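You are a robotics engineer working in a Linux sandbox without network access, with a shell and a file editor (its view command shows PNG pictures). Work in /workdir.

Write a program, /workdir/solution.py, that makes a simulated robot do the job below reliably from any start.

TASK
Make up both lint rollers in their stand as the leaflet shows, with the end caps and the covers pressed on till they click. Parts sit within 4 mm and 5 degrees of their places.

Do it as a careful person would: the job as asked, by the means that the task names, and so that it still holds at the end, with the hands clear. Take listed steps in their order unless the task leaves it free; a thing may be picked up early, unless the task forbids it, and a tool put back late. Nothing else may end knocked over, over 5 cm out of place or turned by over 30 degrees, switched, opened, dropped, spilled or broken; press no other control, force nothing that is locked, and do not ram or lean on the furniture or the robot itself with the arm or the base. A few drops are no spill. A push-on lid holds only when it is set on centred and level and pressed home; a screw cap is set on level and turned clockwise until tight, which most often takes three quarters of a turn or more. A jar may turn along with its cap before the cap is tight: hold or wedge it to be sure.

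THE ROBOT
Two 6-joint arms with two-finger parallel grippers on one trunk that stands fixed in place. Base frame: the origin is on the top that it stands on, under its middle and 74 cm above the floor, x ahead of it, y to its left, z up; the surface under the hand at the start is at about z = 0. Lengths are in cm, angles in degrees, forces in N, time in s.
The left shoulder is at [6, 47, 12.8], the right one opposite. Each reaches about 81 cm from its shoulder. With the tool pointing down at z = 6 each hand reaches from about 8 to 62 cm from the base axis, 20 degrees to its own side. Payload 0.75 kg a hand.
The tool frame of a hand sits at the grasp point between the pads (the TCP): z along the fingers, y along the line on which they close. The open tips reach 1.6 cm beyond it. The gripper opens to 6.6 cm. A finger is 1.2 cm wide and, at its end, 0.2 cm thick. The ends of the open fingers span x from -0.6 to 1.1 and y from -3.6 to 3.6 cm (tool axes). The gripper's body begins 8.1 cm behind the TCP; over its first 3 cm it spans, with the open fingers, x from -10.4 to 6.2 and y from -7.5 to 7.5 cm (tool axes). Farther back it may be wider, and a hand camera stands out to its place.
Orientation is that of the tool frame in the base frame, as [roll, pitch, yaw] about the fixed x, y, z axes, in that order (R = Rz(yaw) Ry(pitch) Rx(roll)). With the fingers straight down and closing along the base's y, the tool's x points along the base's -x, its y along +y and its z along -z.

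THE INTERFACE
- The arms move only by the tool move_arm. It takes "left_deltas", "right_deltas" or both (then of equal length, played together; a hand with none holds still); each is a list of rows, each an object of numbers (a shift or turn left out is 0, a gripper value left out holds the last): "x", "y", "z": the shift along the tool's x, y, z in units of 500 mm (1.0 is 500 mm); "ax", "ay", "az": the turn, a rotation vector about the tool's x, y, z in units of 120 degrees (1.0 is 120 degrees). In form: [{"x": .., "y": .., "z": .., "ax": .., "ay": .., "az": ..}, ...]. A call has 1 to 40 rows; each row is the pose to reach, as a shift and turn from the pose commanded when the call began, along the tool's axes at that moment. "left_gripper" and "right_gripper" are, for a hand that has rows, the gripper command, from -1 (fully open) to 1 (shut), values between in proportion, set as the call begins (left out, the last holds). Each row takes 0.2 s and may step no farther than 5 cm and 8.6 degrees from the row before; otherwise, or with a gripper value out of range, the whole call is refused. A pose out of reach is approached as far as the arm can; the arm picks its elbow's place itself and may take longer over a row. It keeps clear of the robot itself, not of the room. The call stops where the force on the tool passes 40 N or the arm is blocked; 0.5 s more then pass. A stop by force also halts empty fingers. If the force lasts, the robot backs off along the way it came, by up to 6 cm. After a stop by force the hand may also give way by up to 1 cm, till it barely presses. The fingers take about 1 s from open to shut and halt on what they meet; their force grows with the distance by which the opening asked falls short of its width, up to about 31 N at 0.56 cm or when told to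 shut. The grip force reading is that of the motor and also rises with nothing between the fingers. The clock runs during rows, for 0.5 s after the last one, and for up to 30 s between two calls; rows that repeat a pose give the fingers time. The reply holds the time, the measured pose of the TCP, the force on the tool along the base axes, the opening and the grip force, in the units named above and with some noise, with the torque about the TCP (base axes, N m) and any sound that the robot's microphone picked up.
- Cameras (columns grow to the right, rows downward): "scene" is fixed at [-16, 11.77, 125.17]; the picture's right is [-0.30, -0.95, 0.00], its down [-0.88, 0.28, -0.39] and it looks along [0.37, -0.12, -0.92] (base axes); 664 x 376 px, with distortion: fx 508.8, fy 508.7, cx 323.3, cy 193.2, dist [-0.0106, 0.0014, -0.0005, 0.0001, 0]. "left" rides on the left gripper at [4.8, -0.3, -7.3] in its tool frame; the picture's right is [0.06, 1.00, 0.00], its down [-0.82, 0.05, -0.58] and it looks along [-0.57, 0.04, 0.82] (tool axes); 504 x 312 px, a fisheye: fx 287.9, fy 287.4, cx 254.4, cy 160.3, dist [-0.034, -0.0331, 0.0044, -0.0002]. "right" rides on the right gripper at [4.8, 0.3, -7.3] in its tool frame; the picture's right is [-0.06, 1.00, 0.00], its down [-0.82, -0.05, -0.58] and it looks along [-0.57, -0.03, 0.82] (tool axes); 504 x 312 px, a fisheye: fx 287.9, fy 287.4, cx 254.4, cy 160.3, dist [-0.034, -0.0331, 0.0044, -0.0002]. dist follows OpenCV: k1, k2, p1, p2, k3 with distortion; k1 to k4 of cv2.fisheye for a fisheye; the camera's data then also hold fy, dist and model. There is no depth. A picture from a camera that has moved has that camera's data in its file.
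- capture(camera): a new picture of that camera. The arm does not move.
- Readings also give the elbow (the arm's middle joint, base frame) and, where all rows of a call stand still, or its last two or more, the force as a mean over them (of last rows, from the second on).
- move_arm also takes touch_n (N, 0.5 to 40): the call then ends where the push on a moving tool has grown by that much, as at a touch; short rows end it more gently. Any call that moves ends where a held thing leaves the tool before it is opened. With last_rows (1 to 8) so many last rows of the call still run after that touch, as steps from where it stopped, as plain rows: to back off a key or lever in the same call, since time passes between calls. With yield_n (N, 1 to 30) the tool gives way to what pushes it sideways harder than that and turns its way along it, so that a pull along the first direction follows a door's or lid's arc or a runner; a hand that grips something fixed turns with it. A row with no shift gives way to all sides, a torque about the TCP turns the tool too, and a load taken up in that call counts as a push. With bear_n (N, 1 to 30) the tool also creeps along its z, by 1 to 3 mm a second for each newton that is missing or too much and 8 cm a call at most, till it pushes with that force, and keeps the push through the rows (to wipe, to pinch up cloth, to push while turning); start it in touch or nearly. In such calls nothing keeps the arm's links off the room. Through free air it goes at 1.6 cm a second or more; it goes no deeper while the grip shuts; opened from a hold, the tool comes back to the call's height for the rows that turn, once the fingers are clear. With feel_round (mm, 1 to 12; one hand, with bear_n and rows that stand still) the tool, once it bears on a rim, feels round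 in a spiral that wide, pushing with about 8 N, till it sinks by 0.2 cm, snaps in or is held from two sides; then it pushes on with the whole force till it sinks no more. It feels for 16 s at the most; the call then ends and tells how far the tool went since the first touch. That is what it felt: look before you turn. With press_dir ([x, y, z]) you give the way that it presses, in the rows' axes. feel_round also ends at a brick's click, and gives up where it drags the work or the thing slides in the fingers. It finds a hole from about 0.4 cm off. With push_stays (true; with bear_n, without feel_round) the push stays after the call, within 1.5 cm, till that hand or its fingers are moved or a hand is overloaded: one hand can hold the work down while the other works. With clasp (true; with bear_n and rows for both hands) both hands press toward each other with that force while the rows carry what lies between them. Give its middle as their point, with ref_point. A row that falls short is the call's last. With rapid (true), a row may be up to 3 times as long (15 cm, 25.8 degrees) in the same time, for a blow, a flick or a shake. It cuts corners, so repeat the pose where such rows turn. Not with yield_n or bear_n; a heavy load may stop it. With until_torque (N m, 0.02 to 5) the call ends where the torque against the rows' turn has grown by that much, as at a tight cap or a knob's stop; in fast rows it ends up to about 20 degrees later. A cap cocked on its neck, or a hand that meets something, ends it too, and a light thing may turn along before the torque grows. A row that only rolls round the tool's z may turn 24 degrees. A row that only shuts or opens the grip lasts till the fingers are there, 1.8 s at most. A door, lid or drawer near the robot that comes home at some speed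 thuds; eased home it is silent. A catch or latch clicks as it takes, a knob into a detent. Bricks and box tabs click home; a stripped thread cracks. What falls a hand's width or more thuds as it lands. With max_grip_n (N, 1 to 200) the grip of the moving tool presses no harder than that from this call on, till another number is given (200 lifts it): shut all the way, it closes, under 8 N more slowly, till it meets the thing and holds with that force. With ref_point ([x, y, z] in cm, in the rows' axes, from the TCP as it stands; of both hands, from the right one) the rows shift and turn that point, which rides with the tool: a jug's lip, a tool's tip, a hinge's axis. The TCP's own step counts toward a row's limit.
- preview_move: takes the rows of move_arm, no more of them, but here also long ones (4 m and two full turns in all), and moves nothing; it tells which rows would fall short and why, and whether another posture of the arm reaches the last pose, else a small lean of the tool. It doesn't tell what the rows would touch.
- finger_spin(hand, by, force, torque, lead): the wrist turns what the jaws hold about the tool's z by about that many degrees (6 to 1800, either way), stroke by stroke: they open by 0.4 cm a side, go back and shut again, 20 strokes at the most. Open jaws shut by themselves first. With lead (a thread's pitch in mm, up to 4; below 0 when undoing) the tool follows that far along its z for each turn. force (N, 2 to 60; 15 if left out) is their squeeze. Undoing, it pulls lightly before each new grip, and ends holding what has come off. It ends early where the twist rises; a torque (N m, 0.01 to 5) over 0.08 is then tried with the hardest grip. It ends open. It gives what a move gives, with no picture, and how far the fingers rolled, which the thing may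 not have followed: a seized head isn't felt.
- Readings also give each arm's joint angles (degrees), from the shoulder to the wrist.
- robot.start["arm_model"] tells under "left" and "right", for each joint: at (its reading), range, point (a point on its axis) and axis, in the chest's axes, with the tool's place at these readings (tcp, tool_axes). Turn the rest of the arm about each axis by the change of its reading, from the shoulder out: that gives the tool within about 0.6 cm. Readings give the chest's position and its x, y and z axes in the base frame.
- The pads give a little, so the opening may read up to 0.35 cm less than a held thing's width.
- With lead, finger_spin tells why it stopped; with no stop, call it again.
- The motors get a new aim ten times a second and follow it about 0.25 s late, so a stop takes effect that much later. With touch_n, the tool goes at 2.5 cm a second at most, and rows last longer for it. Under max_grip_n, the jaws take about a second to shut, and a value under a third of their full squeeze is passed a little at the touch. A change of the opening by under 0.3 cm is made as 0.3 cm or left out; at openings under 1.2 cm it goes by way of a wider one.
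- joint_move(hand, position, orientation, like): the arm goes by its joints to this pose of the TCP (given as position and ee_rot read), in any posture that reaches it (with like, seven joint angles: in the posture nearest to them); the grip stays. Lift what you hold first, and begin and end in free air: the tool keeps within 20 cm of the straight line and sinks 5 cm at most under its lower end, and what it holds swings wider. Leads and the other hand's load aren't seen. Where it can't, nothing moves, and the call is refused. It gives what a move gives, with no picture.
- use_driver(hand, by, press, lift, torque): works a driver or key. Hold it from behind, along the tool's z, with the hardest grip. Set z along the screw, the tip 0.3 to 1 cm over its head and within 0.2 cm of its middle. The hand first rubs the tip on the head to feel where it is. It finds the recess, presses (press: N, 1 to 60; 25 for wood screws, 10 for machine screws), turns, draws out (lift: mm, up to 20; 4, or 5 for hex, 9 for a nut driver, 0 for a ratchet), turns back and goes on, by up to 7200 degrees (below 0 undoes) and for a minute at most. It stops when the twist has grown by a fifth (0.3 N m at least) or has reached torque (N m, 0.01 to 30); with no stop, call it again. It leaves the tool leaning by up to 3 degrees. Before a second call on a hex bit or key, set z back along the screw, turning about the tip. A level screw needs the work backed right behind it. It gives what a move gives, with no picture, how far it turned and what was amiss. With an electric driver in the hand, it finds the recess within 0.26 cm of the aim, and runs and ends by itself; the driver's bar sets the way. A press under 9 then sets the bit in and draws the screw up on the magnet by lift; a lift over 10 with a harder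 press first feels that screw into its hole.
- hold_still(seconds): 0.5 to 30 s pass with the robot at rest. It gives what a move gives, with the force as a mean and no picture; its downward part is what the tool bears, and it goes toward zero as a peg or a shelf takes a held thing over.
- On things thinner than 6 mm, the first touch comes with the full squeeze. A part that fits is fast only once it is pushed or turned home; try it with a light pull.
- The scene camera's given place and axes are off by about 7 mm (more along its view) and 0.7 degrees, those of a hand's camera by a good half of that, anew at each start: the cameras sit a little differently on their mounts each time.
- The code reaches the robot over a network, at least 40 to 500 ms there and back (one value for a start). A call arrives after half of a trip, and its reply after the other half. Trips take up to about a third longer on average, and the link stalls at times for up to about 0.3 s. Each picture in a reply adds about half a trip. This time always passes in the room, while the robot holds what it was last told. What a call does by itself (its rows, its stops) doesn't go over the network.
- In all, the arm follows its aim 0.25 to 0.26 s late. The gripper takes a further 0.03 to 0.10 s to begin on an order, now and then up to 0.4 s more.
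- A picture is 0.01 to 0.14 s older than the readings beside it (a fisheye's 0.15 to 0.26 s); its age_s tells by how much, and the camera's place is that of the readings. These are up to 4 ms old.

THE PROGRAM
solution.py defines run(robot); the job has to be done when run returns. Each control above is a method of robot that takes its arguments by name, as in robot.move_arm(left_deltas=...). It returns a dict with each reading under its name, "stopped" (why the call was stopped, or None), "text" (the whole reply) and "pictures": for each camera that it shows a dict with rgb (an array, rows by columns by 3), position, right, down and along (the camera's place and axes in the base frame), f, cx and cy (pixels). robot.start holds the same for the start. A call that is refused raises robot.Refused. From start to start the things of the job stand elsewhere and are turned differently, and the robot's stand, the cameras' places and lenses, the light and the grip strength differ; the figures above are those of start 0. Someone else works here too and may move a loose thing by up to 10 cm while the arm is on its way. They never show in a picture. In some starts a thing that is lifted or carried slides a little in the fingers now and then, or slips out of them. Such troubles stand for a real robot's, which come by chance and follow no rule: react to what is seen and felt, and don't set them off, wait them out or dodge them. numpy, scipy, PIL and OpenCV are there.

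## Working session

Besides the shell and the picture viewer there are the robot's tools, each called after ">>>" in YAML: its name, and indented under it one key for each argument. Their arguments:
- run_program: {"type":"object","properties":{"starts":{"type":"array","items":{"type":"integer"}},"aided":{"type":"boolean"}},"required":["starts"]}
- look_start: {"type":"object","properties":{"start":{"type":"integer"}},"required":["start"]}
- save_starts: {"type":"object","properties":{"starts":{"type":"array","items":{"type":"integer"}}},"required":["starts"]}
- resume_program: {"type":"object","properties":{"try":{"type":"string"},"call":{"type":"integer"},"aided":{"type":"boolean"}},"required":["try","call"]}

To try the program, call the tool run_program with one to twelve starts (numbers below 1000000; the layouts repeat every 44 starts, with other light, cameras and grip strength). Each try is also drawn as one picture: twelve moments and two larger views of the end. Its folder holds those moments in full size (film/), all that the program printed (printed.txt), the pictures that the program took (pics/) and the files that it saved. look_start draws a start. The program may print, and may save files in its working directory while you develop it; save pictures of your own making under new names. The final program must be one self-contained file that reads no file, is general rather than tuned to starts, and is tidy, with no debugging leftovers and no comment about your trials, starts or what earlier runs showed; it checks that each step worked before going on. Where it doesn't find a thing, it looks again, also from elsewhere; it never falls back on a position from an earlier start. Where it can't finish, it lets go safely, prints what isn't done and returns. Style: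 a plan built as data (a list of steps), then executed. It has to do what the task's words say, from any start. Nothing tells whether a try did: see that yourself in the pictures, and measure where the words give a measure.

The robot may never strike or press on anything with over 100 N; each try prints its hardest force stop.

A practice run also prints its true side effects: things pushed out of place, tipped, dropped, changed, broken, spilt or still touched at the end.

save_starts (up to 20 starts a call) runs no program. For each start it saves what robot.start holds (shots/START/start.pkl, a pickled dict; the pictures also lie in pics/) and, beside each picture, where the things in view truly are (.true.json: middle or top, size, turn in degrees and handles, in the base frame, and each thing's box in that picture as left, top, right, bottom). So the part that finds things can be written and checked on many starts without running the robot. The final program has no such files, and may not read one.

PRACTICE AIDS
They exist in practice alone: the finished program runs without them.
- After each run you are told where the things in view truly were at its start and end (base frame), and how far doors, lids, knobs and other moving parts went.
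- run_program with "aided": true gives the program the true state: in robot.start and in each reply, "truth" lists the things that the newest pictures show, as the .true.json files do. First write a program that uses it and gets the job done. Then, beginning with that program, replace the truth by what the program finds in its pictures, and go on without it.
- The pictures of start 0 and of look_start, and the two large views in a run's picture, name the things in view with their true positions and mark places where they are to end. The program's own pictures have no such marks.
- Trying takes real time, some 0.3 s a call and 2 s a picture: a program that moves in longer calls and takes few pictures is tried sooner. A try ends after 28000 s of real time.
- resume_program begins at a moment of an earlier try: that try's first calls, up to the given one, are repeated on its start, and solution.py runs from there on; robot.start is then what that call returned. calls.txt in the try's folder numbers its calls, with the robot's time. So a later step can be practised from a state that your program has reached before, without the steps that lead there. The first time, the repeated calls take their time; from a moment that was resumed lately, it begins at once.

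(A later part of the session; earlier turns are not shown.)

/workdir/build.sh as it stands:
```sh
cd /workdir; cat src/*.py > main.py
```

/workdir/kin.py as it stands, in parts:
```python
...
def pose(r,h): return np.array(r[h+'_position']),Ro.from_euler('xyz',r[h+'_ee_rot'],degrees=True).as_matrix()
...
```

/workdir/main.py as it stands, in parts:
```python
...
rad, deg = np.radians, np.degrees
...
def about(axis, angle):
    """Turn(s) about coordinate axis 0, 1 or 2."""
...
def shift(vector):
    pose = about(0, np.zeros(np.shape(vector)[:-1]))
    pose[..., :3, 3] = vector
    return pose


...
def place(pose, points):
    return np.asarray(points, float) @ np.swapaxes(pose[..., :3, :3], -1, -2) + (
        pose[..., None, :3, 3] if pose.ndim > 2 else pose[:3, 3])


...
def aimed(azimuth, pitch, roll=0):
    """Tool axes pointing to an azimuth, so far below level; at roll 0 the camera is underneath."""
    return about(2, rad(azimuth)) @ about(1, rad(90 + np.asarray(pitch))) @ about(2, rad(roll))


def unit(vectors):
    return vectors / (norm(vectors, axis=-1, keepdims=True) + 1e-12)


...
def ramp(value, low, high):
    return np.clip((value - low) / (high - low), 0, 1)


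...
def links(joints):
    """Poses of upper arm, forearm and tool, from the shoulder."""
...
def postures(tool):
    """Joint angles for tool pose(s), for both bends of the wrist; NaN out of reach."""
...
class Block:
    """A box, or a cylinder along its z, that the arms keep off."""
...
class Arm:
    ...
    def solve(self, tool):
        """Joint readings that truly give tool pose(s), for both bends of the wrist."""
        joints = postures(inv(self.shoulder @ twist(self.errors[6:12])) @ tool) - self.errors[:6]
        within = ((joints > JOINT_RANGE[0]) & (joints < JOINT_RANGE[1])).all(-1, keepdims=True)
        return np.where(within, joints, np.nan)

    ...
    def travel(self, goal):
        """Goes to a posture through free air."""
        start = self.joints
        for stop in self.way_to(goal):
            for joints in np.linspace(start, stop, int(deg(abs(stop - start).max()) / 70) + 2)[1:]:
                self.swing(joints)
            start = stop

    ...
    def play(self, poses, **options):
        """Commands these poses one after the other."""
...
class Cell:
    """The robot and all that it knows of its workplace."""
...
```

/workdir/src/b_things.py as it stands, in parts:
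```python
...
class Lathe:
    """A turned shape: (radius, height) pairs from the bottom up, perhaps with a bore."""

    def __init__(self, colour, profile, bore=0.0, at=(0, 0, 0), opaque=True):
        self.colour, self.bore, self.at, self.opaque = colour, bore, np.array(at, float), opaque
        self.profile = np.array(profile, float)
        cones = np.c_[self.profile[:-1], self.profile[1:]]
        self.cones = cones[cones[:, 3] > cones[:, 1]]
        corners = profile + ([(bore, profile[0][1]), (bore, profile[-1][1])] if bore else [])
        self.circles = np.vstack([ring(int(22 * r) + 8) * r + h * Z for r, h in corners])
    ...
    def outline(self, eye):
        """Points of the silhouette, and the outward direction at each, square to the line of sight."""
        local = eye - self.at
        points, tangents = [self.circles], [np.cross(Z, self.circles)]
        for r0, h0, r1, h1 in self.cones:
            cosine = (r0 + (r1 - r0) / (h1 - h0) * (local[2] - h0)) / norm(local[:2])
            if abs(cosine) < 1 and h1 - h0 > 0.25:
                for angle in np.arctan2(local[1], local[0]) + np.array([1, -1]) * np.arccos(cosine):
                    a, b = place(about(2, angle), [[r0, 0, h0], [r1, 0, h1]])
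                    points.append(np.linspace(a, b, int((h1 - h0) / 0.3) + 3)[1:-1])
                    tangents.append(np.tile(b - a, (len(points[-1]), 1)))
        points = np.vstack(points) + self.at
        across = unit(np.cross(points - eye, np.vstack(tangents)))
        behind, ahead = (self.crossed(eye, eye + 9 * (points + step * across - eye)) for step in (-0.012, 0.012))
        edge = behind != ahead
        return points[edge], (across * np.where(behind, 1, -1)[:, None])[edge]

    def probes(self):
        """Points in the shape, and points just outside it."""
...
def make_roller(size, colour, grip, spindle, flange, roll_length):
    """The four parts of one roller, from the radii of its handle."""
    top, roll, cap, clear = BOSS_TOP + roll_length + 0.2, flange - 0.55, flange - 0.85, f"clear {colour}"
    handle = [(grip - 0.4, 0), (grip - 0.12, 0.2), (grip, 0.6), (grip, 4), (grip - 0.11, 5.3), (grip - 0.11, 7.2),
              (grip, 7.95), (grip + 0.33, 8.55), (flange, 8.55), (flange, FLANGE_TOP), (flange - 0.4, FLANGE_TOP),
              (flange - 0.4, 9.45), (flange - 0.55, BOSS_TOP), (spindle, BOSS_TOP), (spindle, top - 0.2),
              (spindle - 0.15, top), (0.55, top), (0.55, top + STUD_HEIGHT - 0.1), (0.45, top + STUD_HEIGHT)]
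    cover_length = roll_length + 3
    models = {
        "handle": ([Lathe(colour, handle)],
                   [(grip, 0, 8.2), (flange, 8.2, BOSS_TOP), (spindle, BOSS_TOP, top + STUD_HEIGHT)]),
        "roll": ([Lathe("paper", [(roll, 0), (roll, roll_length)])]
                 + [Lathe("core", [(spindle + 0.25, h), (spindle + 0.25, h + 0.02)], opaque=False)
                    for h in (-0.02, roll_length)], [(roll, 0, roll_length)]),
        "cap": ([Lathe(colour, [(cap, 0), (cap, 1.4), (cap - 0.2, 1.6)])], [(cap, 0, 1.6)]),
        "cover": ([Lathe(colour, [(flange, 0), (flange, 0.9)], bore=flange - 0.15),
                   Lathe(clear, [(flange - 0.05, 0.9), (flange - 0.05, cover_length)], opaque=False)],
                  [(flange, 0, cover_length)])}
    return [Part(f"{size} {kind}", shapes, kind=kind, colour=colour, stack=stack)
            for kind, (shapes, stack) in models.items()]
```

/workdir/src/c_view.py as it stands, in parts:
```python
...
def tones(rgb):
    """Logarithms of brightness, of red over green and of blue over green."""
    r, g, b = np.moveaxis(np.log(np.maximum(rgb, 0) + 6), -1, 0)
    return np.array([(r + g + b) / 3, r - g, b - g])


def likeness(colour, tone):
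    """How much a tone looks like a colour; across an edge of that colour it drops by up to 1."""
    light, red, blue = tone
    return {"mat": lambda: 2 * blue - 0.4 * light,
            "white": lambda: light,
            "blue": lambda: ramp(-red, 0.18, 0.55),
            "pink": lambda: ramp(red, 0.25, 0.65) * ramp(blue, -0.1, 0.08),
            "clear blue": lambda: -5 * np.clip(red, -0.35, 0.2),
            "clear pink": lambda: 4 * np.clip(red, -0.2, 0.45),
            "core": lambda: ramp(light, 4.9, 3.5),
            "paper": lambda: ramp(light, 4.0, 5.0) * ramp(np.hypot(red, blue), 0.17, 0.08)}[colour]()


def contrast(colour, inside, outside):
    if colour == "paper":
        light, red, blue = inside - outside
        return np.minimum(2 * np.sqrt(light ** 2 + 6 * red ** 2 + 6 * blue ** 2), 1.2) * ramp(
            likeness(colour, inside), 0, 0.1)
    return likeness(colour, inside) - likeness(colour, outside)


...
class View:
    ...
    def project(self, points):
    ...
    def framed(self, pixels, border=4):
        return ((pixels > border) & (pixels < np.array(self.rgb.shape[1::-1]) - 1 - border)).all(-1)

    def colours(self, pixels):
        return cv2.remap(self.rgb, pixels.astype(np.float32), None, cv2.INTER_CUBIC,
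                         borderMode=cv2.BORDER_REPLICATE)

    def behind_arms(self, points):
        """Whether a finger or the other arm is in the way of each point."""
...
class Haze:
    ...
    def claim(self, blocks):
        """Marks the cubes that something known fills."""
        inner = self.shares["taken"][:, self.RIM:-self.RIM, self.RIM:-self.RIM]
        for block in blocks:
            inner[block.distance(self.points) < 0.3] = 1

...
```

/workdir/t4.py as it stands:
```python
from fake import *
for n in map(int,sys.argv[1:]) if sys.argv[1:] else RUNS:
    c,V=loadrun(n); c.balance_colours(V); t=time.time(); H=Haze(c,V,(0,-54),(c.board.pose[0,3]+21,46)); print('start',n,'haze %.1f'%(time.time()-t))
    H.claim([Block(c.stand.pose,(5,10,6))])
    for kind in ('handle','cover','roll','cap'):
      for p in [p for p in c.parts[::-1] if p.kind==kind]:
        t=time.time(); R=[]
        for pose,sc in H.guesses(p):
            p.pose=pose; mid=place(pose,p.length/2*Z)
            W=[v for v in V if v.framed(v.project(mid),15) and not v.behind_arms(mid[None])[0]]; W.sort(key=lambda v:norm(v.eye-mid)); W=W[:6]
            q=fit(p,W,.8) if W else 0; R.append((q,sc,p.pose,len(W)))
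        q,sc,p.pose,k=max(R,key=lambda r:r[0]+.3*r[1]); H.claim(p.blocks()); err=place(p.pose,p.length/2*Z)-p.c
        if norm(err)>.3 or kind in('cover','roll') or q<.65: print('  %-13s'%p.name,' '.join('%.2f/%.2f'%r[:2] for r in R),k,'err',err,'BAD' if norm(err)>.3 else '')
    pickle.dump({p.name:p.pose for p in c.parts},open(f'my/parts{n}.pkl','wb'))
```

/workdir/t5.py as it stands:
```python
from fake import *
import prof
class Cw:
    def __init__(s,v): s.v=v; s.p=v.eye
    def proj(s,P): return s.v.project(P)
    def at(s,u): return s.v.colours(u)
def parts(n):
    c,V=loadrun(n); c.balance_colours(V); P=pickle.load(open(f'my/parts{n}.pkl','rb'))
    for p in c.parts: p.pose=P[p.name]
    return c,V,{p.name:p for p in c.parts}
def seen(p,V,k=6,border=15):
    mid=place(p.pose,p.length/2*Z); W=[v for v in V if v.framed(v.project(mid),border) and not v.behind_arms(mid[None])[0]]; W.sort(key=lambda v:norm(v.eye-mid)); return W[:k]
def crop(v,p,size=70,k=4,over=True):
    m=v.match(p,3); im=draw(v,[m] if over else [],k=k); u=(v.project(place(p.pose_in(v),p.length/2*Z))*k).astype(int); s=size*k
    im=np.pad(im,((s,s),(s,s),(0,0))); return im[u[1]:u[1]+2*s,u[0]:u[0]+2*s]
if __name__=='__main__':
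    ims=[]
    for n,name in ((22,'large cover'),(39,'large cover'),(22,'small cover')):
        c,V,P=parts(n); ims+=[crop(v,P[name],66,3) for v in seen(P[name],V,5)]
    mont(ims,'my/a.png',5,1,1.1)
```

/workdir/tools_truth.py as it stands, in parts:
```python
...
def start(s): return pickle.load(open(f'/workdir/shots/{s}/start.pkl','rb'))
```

View /workdir/my/a.png

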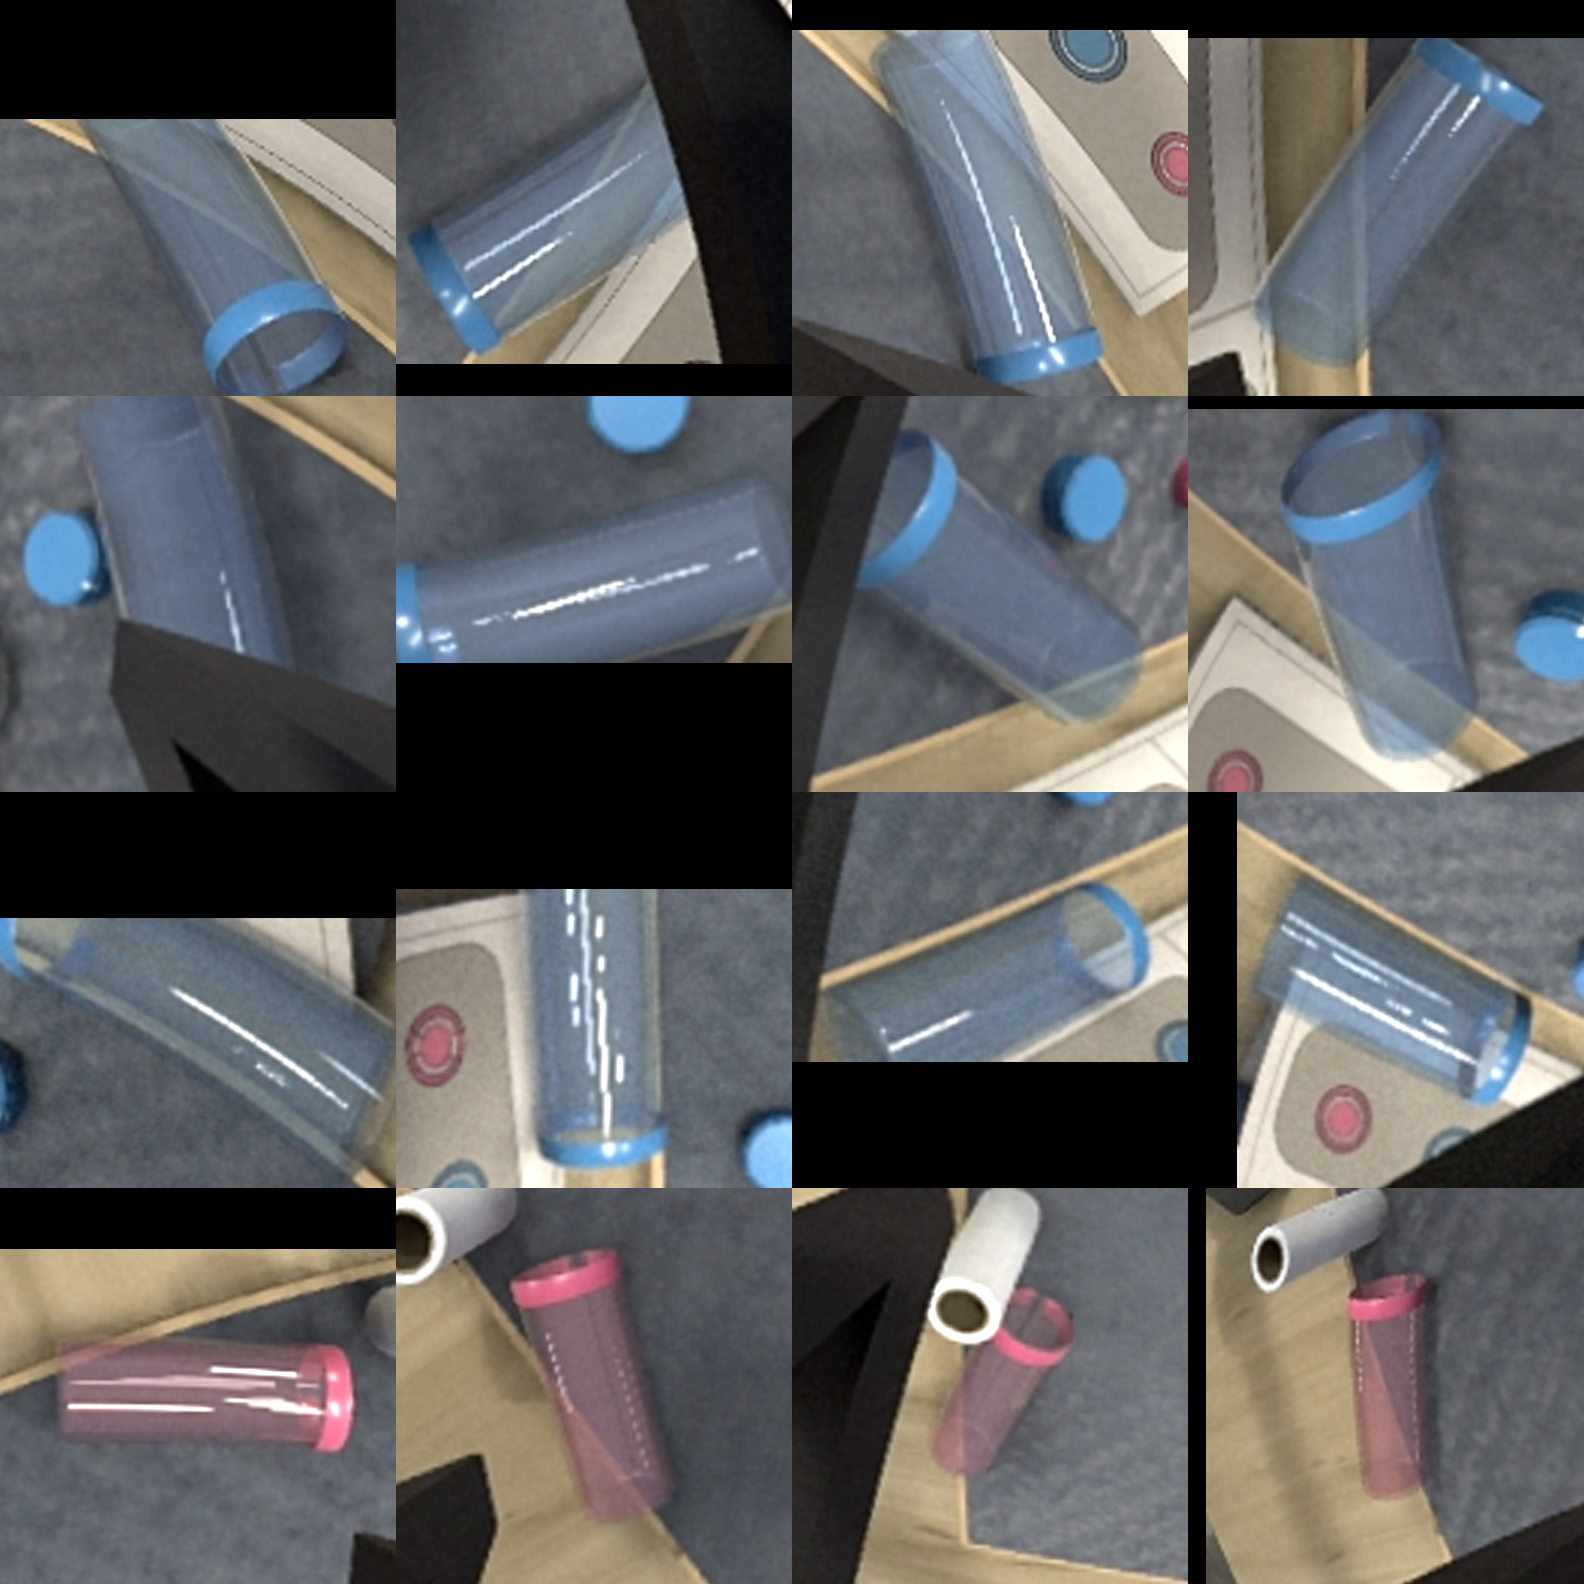

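```bash
cd /workdir && cat > t7.py <<'E'
from t5 import *
for name,f in (('large cover',lambda t:t[2]-t[1]),('small cover',lambda t:t[1])):
  S=[];E=[];RB=[]
  for n in (22,39,15,24,35,40,11):
    c,V,P=parts(n); p=P[name]
    for v in seen(p,V,6):
        eye=place(inv(p.pose),v.eye); rs=np.arange(-0.8,0.5,0.1)
        for h in (3,6,9):
            for s in (1,-1):
                ax=h*Z; w=unit(np.cross(Z,eye-ax))*s
                Pn=place(p.pose,ax+(p.radius+rs)[:,None]*w); u=v.project(Pn)
                if v.framed(u).all() and not v.behind_arms(Pn).any():
                    t=tones(v.colours(u[None])[0]); S.append((h,*(f(t)-f(t)[-1])))
        if abs(unit(eye-p.length*Z)[2])<.35:
            hs=np.arange(-0.8,0.8,0.1); Pn=place(p.pose,(p.length+hs)[:,None]*Z); u=v.project(Pn)
            if v.framed(u).all() and not v.behind_arms(Pn).any(): t=tones(v.colours(u[None])[0]); E.append(f(t)-f(t)[-1])
  S=np.array(S); print(name,rs)
  for h in (3,6,9): print(h,np.median(S[S[:,0]==h][:,1:],0), np.percentile(S[S[:,0]==h][:,1],[10,25]))
  print('end',hs,'\n',np.median(E,0),len(E))
E
python3 t7.py
```

```text
large cover [-0.8 -0.7 -0.6 -0.5 -0.4 -0.3 -0.2 -0.1 -0.   0.1  0.2  0.3  0.4]
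3 [ 0.197  0.189  0.178  0.184  0.173  0.148  0.104  0.068  0.036  0.015  0.005 -0.     0.   ] [0.109 0.141]
6 [ 0.168  0.164  0.166  0.162  0.15   0.132  0.101  0.069  0.038  0.013  0.001 -0.001  0.   ] [0.074 0.131]
9 [0.174 0.165 0.169 0.155 0.135 0.121 0.101 0.066 0.044 0.015 0.004 0.002 0.   ] [0.084 0.126]
end [-0.8 -0.7 -0.6 -0.5 -0.4 -0.3 -0.2 -0.1 -0.   0.1  0.2  0.3  0.4  0.5  0.6  0.7] 
 [0.134 0.159 0.16  0.13  0.143 0.156 0.128 0.13  0.112 0.094 0.067 0.077 0.054 0.046 0.025 0.   ] 13
small cover [-0.8 -0.7 -0.6 -0.5 -0.4 -0.3 -0.2 -0.1 -0.   0.1  0.2  0.3  0.4]
3 [0.233 0.232 0.225 0.223 0.21  0.177 0.133 0.095 0.062 0.028 0.011 0.003 0.   ] [0.159 0.206]
6 [0.222 0.211 0.21  0.2   0.178 0.157 0.12  0.085 0.053 0.025 0.008 0.003 0.   ] [0.13  0.189]
9 [0.213 0.217 0.206 0.19  0.174 0.145 0.114 0.087 0.05  0.026 0.008 0.001 0.   ] [0.135 0.18 ]
end [-0.8 -0.7 -0.6 -0.5 -0.4 -0.3 -0.2 -0.1 -0.   0.1  0.2  0.3  0.4  0.5  0.6  0.7] 
 [0.226 0.202 0.191 0.184 0.175 0.172 0.161 0.136 0.105 0.057 0.023 0.012 0.007 0.003 0.006 0.   ] 12
```

```bash
cd /workdir && python3 - <<'E'
import re
p='src/b_things.py'; s=open(p).read()
s=s.replace("""        edge = behind != ahead
""","""        edge = behind != ahead
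        if self.bore:
            edge &= (points[:, :2] * unit(eye - points)[:, :2]).sum(1) > -0.1 * self.bore
""")
s=s.replace("[(flange - 0.05, 0.9), (flange - 0.05, cover_length)]","[(flange - 0.15, 0.9), (flange - 0.15, cover_length)]")
s=s.replace('"""A turned shape: (radius, height) pairs from the bottom up, perhaps with a bore."""','"""A turned shape: (radius, height) pairs from the bottom up. With a bore, only its near side shows."""')
open(p,'w').write(s)
p='src/c_view.py'; s=open(p).read()
s=s.replace('''"clear blue": lambda: -5 * np.clip(red, -0.35, 0.2),''','''"clear blue": lambda: ramp(-red, 0.03, 0.14),''')
s=s.replace('''"clear pink": lambda: 4 * np.clip(red, -0.2, 0.45),''','''"clear pink": lambda: ramp(red + blue / 2, 0.04, 0.27),''')
s=s.replace('''    if colour == "paper":
        light, red, blue = inside - outside
        return np.minimum(2 * np.sqrt(light ** 2 + 6 * red ** 2 + 6 * blue ** 2), 1.2) * ramp(
            likeness(colour, inside), 0, 0.1)
    return likeness(colour, inside) - likeness(colour, outside)
''','''    """How clearly a colour ends between two tones."""
    light, red, blue = inside - outside
    step = {"paper": 2 * np.sqrt(light ** 2 + 6 * red ** 2 + 6 * blue ** 2),
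            "clear blue": 5 * (blue - red), "clear pink": 4 * red}
    if colour in step:
        return np.minimum(step[colour], 1.2) * ramp(likeness(colour, inside), 0, 0.1)
    return likeness(colour, inside) - likeness(colour, outside)
''')
open(p,'w').write(s)
s=open('t4.py').read().replace("('handle','cover','roll','cap')","('handle','roll','cap','cover')").replace("H.claim([Block(c.stand.pose,(5,10,6))])","H.claim([Block(c.stand.pose,(5,10,6)),Block(c.board.pose@shift([19.9,0,0])@about(1,rad(20))@shift([5,0,14]),(5,21,14.5))])").replace("kind in('cover','roll')","kind in('cover',)")
open('t4.py','w').write(s)
E
sh build.sh; time python3 t4.py
```

```text
start 11 haze 3.1
  small roll    0.60/0.39 0.06/0.37 0.20/0.34 0.23/0.40 0.16/0.36 0.23/0.35 6 err [-0.04 -0.13 -0.02] 
  large cover   0.48/0.61 0.37/0.46 0.44/0.43 0.27/0.38 0.39/0.37 6 err [-0.02 -0.07  0.  ] 
  small cover   0.52/0.62 0.35/0.50 0.29/0.45 0.21/0.41 0.21/0.38 6 err [-0.06 -0.04 -0.01] 
start 12 haze 3.5
  large cover   0.49/0.55 0.38/0.42 0.27/0.42 0.36/0.40 0.29/0.35 6 err [ 0.06  0.   -0.08] 
  small cover   0.64/0.75 0.47/0.50 0.32/0.45 0.14/0.44 0.25/0.44 6 err [-0.05 -0.12  0.01] 
start 15 haze 3.0
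  large roll    0.13/0.52 0.11/0.49 0.64/0.38 0.20/0.85 0.23/0.83 0.11/0.40 6 err [-0.03 -0.03 -0.04] 
  small roll    0.15/0.49 0.13/0.42 0.07/0.36 0.61/0.99 0.61/0.92 0.28/0.52 6 err [0.03 0.   0.  ] 
  large cover   0.54/0.56 0.42/0.44 0.54/0.41 0.26/0.35 0.36/0.34 6 err [-0.02 -0.04 -0.05] 
  small cover   0.63/0.66 0.45/0.48 0.45/0.48 0.23/0.45 0.41/0.44 6 err [ 0.02 -0.01  0.04] 
start 22 haze 3.3
  large cover   0.58/0.57 0.52/0.42 0.42/0.41 0.37/0.39 0.36/0.36 6 err [-0.07 -0.01  0.05] 
  small cover   0.64/0.93 0.39/0.52 0.24/0.45 0.21/0.43 0.22/0.42 6 err [-0.07 -0.07  0.03] 
start 24 haze 3.7
  large cover   0.59/0.62 0.33/0.48 0.32/0.47 0.46/0.43 0.31/0.41 6 err [-0.07  0.08 -0.05] 
  small cover   0.55/0.71 0.33/0.53 0.45/0.49 0.36/0.47 0.22/0.37 6 err [-0.08 -0.01 -0.04] 
start 35 haze 3.1
  small roll    0.06/0.46 0.53/0.44 0.60/0.33 0.16/0.33 0.23/0.29 0.13/0.28 6 err [-0.   -0.01  0.12] 
  large cover   0.50/0.63 0.28/0.47 0.37/0.40 0.23/0.37 0.23/0.36 6 err [ 0.04 -0.05 -0.09] 
  small cover   0.62/0.61 0.47/0.45 0.29/0.43 0.22/0.42 0.26/0.40 6 err [ 0.04 -0.01  0.05] 
start 39 haze 3.2
  small roll    0.16/0.51 0.07/0.51 0.17/0.47 0.59/0.96 0.58/0.89 0.26/0.48 6 err [-0.05 -0.04  0.05] 
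  large cover   0.51/0.54 0.32/0.44 0.34/0.42 0.29/0.40 0.25/0.39 6 err [-0.05 -0.05 -0.09] 
  small cover   0.59/0.90 0.53/0.54 0.36/0.46 0.15/0.44 0.29/0.42 6 err [-0.1  -0.08  0.07] 
start 40 haze 3.0
  small roll    0.57/0.51 0.16/0.27 0.12/0.24 0.14/0.28 0.17/0.27 0.17/0.26 6 err [-0.08 -0.   -0.06] 
  small cap     0.62/0.49 0.05/0.19 0.06/0.18 0.40/0.56 0.50/0.56 0.61/0.55 6 err [-0.16  0.05 -0.13] 
  large cover   0.40/0.53 0.30/0.45 0.29/0.36 0.20/0.35 0.24/0.34 6 err [ 0.02 -0.03 -0.01] 
  small cover   0.53/0.62 0.19/0.45 0.19/0.44 0.28/0.43 0.37/0.42 6 err [-0.08  0.02 -0.04] 
start 43 haze 3.0
  small roll    0.58/0.48 0.17/0.26 0.26/0.25 0.13/0.32 0.23/0.30 0.16/0.29 6 err [-0.02 -0.08 -0.01] 
  small cap     0.60/0.63 0.08/0.17 0.54/0.69 0.49/0.68 0.50/0.67 6 err [ 0.06 -0.03 -0.1 ] 
  large cover   0.40/0.56 0.30/0.45 0.38/0.42 0.26/0.39 0.27/0.38 6 err [ 0.18  0.03 -0.27] BAD
  small cover   0.63/0.63 0.37/0.50 0.34/0.42 0.26/0.42 0.22/0.41 6 err [-0.02 -0.2   0.02] 
start 8 haze 3.0
  large cover   0.53/0.50 0.25/0.47 0.24/0.43 0.27/0.41 0.21/0.41 6 err [ 0.04 -0.05 -0.14] 
  small cover   0.53/0.71 0.28/0.47 0.35/0.44 0.18/0.43 0.21/0.42 6 err [-0.05 -0.11 -0.02] 
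real	1m33.164s
user	2m2.180s
sys	0m1.524s
```

```bash
cd /workdir && cp solution.py dev_survey.py && cat > solution.py <<'E'
import sys,pickle,warnings; sys.path.insert(0,'/workdir'); warnings.simplefilter('ignore')
from main import *
def run(robot):
    log=[]; c=Cell(robot); T={t['name']:t for t in robot.start['truth']}
    B=np.array(T['lint roller board']['centre'])*[1,1,0]
    c.blocks=[Block(shift([30,0,0]),(60,90,12)),Block(shift(B+[19.9,0,0])@about(1,rad(20))@shift([5,0,14]),(5,24,14.5)),Block(shift([0,0,0]),(6,6,150),True)]
    def go(a,tool):
        Q=a.solve(tool); Q=Q[~np.isnan(Q[:,0])]; Q=Q[abs(Q[:,3])<rad(135)]; a.travel(Q[0])
    L,R=c.arms
    try:
        go(L,shift([32,45,32])@aimed(0,90))
        for pose in (shift([28,-3,26])@aimed(60,55,0),shift([28,0,22])@aimed(20,10,180)):
            go(R,pose); base=R.command
            q0=postures(inv(R.shoulder)@base); q0=q0[np.argmax(np.cos(q0-R.joints).sum(1))]
            seq=np.r_[np.arange(0,4.1,.5),np.arange(3.5,-4.1,-.5),np.arange(-3.5,0.1,.5),2,2,2,-2,-2,-2,2,-2,0]
            for d in seq:
                q=q0+rad(d)*np.array([1,1,-1,1,1,1]); r=R.play([R.shoulder@links(q)[2]]*2)
                log.append((q,R.joints,R.reading,R.force,r['t']))
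        print({k:v for k,v in r.items() if k not in('pictures','truth')})
    finally:
        pickle.dump(log,open('log.pkl','wb'))
E
```

```text
(no output)
```

>>> run_program:
  starts: [0,3]
  aided: true

```text
start 0: the program ran to its end; ended at 100 s after 88 calls; force stops 0; side effects: none; picture: runs/011_start0/film.png
truly, at the start (base frame, cm): large roller handle middle [32.3, 25.9, 4.2], turned -90.0 degrees; large sticky roll middle [41.8, -28.0, 5.8], turned -64.0 degrees; small roller handle middle [31.3, 15.9, 4.2], turned -90.0 degrees; small sticky roll middle [11.7, -26.4, 4.0], turned 137.0 degrees; large end cap middle [47.6, 14.2, 1.6], turned -178.0 degrees; large roller cover middle [46.2, -20.2, 3.4], turned -165.0 degrees; small end cap middle [30.5, -15.1, 1.6], turned 9.0 degrees; small roller cover middle [34.1, -25.6, 2.9], turned 168.0 degrees; lint roller stand middle [29.5, -1.0, 3.3], turned -90.0 degrees; lint roller board middle [32.5, -1.0, 2.2], turned -90.0 degrees; lint roller leaflet middle [62.0, -1.0, 13.3], turned -90.0 degrees
truly, at the end (base frame, cm): large roller handle middle [32.3, 25.9, 4.2], turned -90.0 degrees; large sticky roll middle [41.8, -28.0, 5.8], turned -64.0 degrees; small roller handle middle [31.3, 15.9, 4.2], turned -90.0 degrees; small sticky roll middle [11.7, -26.4, 4.0], turned 137.0 degrees; large end cap middle [47.6, 14.2, 1.6], turned -178.0 degrees; large roller cover middle [46.2, -20.2, 3.4], turned -165.0 degrees; small end cap middle [30.5, -15.1, 1.6], turned 9.0 degrees; small roller cover middle [34.1, -25.6, 2.9], turned 168.0 degrees; lint roller stand middle [29.5, -1.0, 3.3], turned -90.0 degrees; lint roller board middle [32.5, -1.0, 2.2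], turned -90.0 degrees; lint roller leaflet middle [62.0, -1.0, 13.3], turned -90.0 degrees
{'stopped': None, 'text': "t: 100.2\nleft_position: [32.13, 44.99, 32.09]\nleft_ee_rot: [179.8, -0.6, -180.0]\nleft_ft_force: [0.1, -0.1, 0.4]\nleft_wrist_torque: [-0.05, -0.05, -0.01]\nleft_width: 6.61\nleft_grasp_force: 0.0\nleft_joint angles: [4.5, -15.5, 0.0, 88.5, -0.1, 107.6, 4.3]\nleft_elbow: [3.7, 47.2, 43.3]\nright_position: [28.2, -0.15, 22.26]\nright_ee_rot: [173.7, -79.2, 26.2]\nright_ft_force: [0.9, -10.1, 0.0]\nright_wrist_torque: [-0.02, 0.03, 0.24]\nright_width: 6.61\nright_grasp_force: 0.2\nright_joint angles: [84.7, 15.8, 0.0, 102.2, -92.0, 62.9, -65.2]\nright_elbow: [7.29, -33.2, 40.12]\nright joints allow a turn about the tool's z of: [240.0, -110.0]\nchest position: [-0.01, 0.01, 12.8]\nchest axes: [[1.0, 0.0, 0.0], [0.0, 1.0, 0.0], [0.0, 0.0, 1.0]]", 't': 100.2, 'left_position': [32.13, 44.99, 32.09], 'left_ee_rot': [179.8, -0.6, -180.0], 'left_ft_force': [0.1, -0.1, 0.4], 'left_wrist_torque': [-0.05, -0.05, -0.01], 'left_width': 6.61, 'left_grasp_force': 0.0, 'left_joint angles': [4.5, -15.5, 0.0, 88.5, -0.1, 107.6, 4.3], 'left_elbow': [3.7, 47.2, 43.3], 'right_position': [28.2, -0.15, 22.26], 'right_ee_rot': [173.7, -79.2, 26.2], 'right_ft_force': [0.9, -10.1, 0.0], 'right_wrist_torque': [-0.02, 0.03, 0.24], 'right_width': 6.61, 'right_grasp_force': 0.2, 'right_joint angles': [84.7, 15.8, 0.0, 102.2, -92.0, 62.9, -65.2], 'right_elbow': [7.29, -33.2, 40.12], "right joints allow a turn about the tool's z of": [240.0, -110.0], 'chest position': [-0.01, 0.01, 12.8], 'chest axes': [[1.0, 0.0, 0.0], [0.0, 1.0, 0.0], [0.0, 0.0, 1.0]]}

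start 3: the program ran to its end; ended at 88 s after 88 calls; force stops 0; side effects: none; picture: runs/011_start3/film.png
truly, at the start (base frame, cm): large roller handle middle [32.3, 26.0, 4.2], turned -90.0 degrees; large sticky roll middle [19.0, 6.9, 5.8], turned 103.0 degrees; small roller handle middle [31.3, 15.9, 4.2], turned -90.0 degrees; small sticky roll middle [8.4, -29.3, 4.0], turned -29.0 degrees; large end cap middle [38.4, -10.0, 1.6], turned 56.0 degrees; large roller cover middle [45.8, 4.0, 3.4], turned -45.0 degrees; small end cap middle [46.4, 11.4, 1.6], turned 41.0 degrees; small roller cover middle [42.1, -24.8, 2.9], turned 151.0 degrees; lint roller stand middle [29.5, -1.0, 3.3], turned -90.0 degrees; lint roller board middle [32.5, -1.0, 2.2], turned -90.0 degrees; lint roller leaflet middle [62.0, -1.0, 13.3], turned -90.0 degrees
truly, at the end (base frame, cm): large roller handle middle [32.3, 26.0, 4.2], turned -90.0 degrees; large sticky roll middle [19.0, 6.9, 5.8], turned 103.0 degrees; small roller handle middle [31.3, 15.9, 4.2], turned -90.0 degrees; large end cap middle [38.4, -10.0, 1.6], turned 56.0 degrees; large roller cover middle [45.8, 4.0, 3.4], turned -45.0 degrees; small end cap middle [46.4, 11.4, 1.6], turned 41.0 degrees; small roller cover middle [42.1, -24.8, 2.9], turned 151.0 degrees; lint roller stand middle [29.5, -1.0, 3.3], turned -90.0 degrees; lint roller board middle [32.5, -1.0, 2.2], turned -90.0 degrees; lint roller leaflet middle [62.0, -1.0, 13.3], turned -90.0 degrees
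{'stopped': None, 'text': "t: 88.2\nleft_position: [32.14, 45.02, 32.05]\nleft_ee_rot: [179.9, -0.8, -179.8]\nleft_ft_force: [0.4, 0.3, 1.5]\nleft_wrist_torque: [-0.02, 0.01, 0.05]\nleft_width: 6.59\nleft_grasp_force: 0.0\nleft_joint angles: [4.3, -15.3, 0.0, 88.5, 0.0, 107.7, 4.5]\nleft_elbow: [3.79, 47.21, 43.29]\nright_position: [28.07, -0.15, 21.99]\nright_ee_rot: [173.1, -79.0, 27.0]\nright_ft_force: [-0.4, -8.6, -0.9]\nright_wrist_torque: [-0.04, 0.09, 0.31]\nright_width: 6.59\nright_grasp_force: 0.0\nright_joint angles: [84.8, 15.8, 0.0, 102.6, -92.1, 62.8, -64.9]\nright_elbow: [7.3, -33.1, 40.0]\nright joints allow a turn about the tool's z of: [240.0, -110.0]\nchest position: [-0.0, 0.0, 12.8]\nchest axes: [[1.0, 0.0, 0.0], [0.0, 1.0, 0.0], [0.0, 0.0, 1.0]]", 't': 88.2, 'left_position': [32.14, 45.02, 32.05], 'left_ee_rot': [179.9, -0.8, -179.8], 'left_ft_force': [0.4, 0.3, 1.5], 'left_wrist_torque': [-0.02, 0.01, 0.05], 'left_width': 6.59, 'left_grasp_force': 0.0, 'left_joint angles': [4.3, -15.3, 0.0, 88.5, 0.0, 107.7, 4.5], 'left_elbow': [3.79, 47.21, 43.29], 'right_position': [28.07, -0.15, 21.99], 'right_ee_rot': [173.1, -79.0, 27.0], 'right_ft_force': [-0.4, -8.6, -0.9], 'right_wrist_torque': [-0.04, 0.09, 0.31], 'right_width': 6.59, 'right_grasp_force': 0.0, 'right_joint angles': [84.8, 15.8, 0.0, 102.6, -92.1, 62.8, -64.9], 'right_elbow': [7.3, -33.1, 40.0], "right joints allow a turn about the tool's z of": [240.0, -110.0], 'chest position': [-0.0, 0.0, 12.8], 'chest axes': [[1.0, 0.0, 0.0], [0.0, 1.0, 0.0], [0.0, 0.0, 1.0]]}
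```

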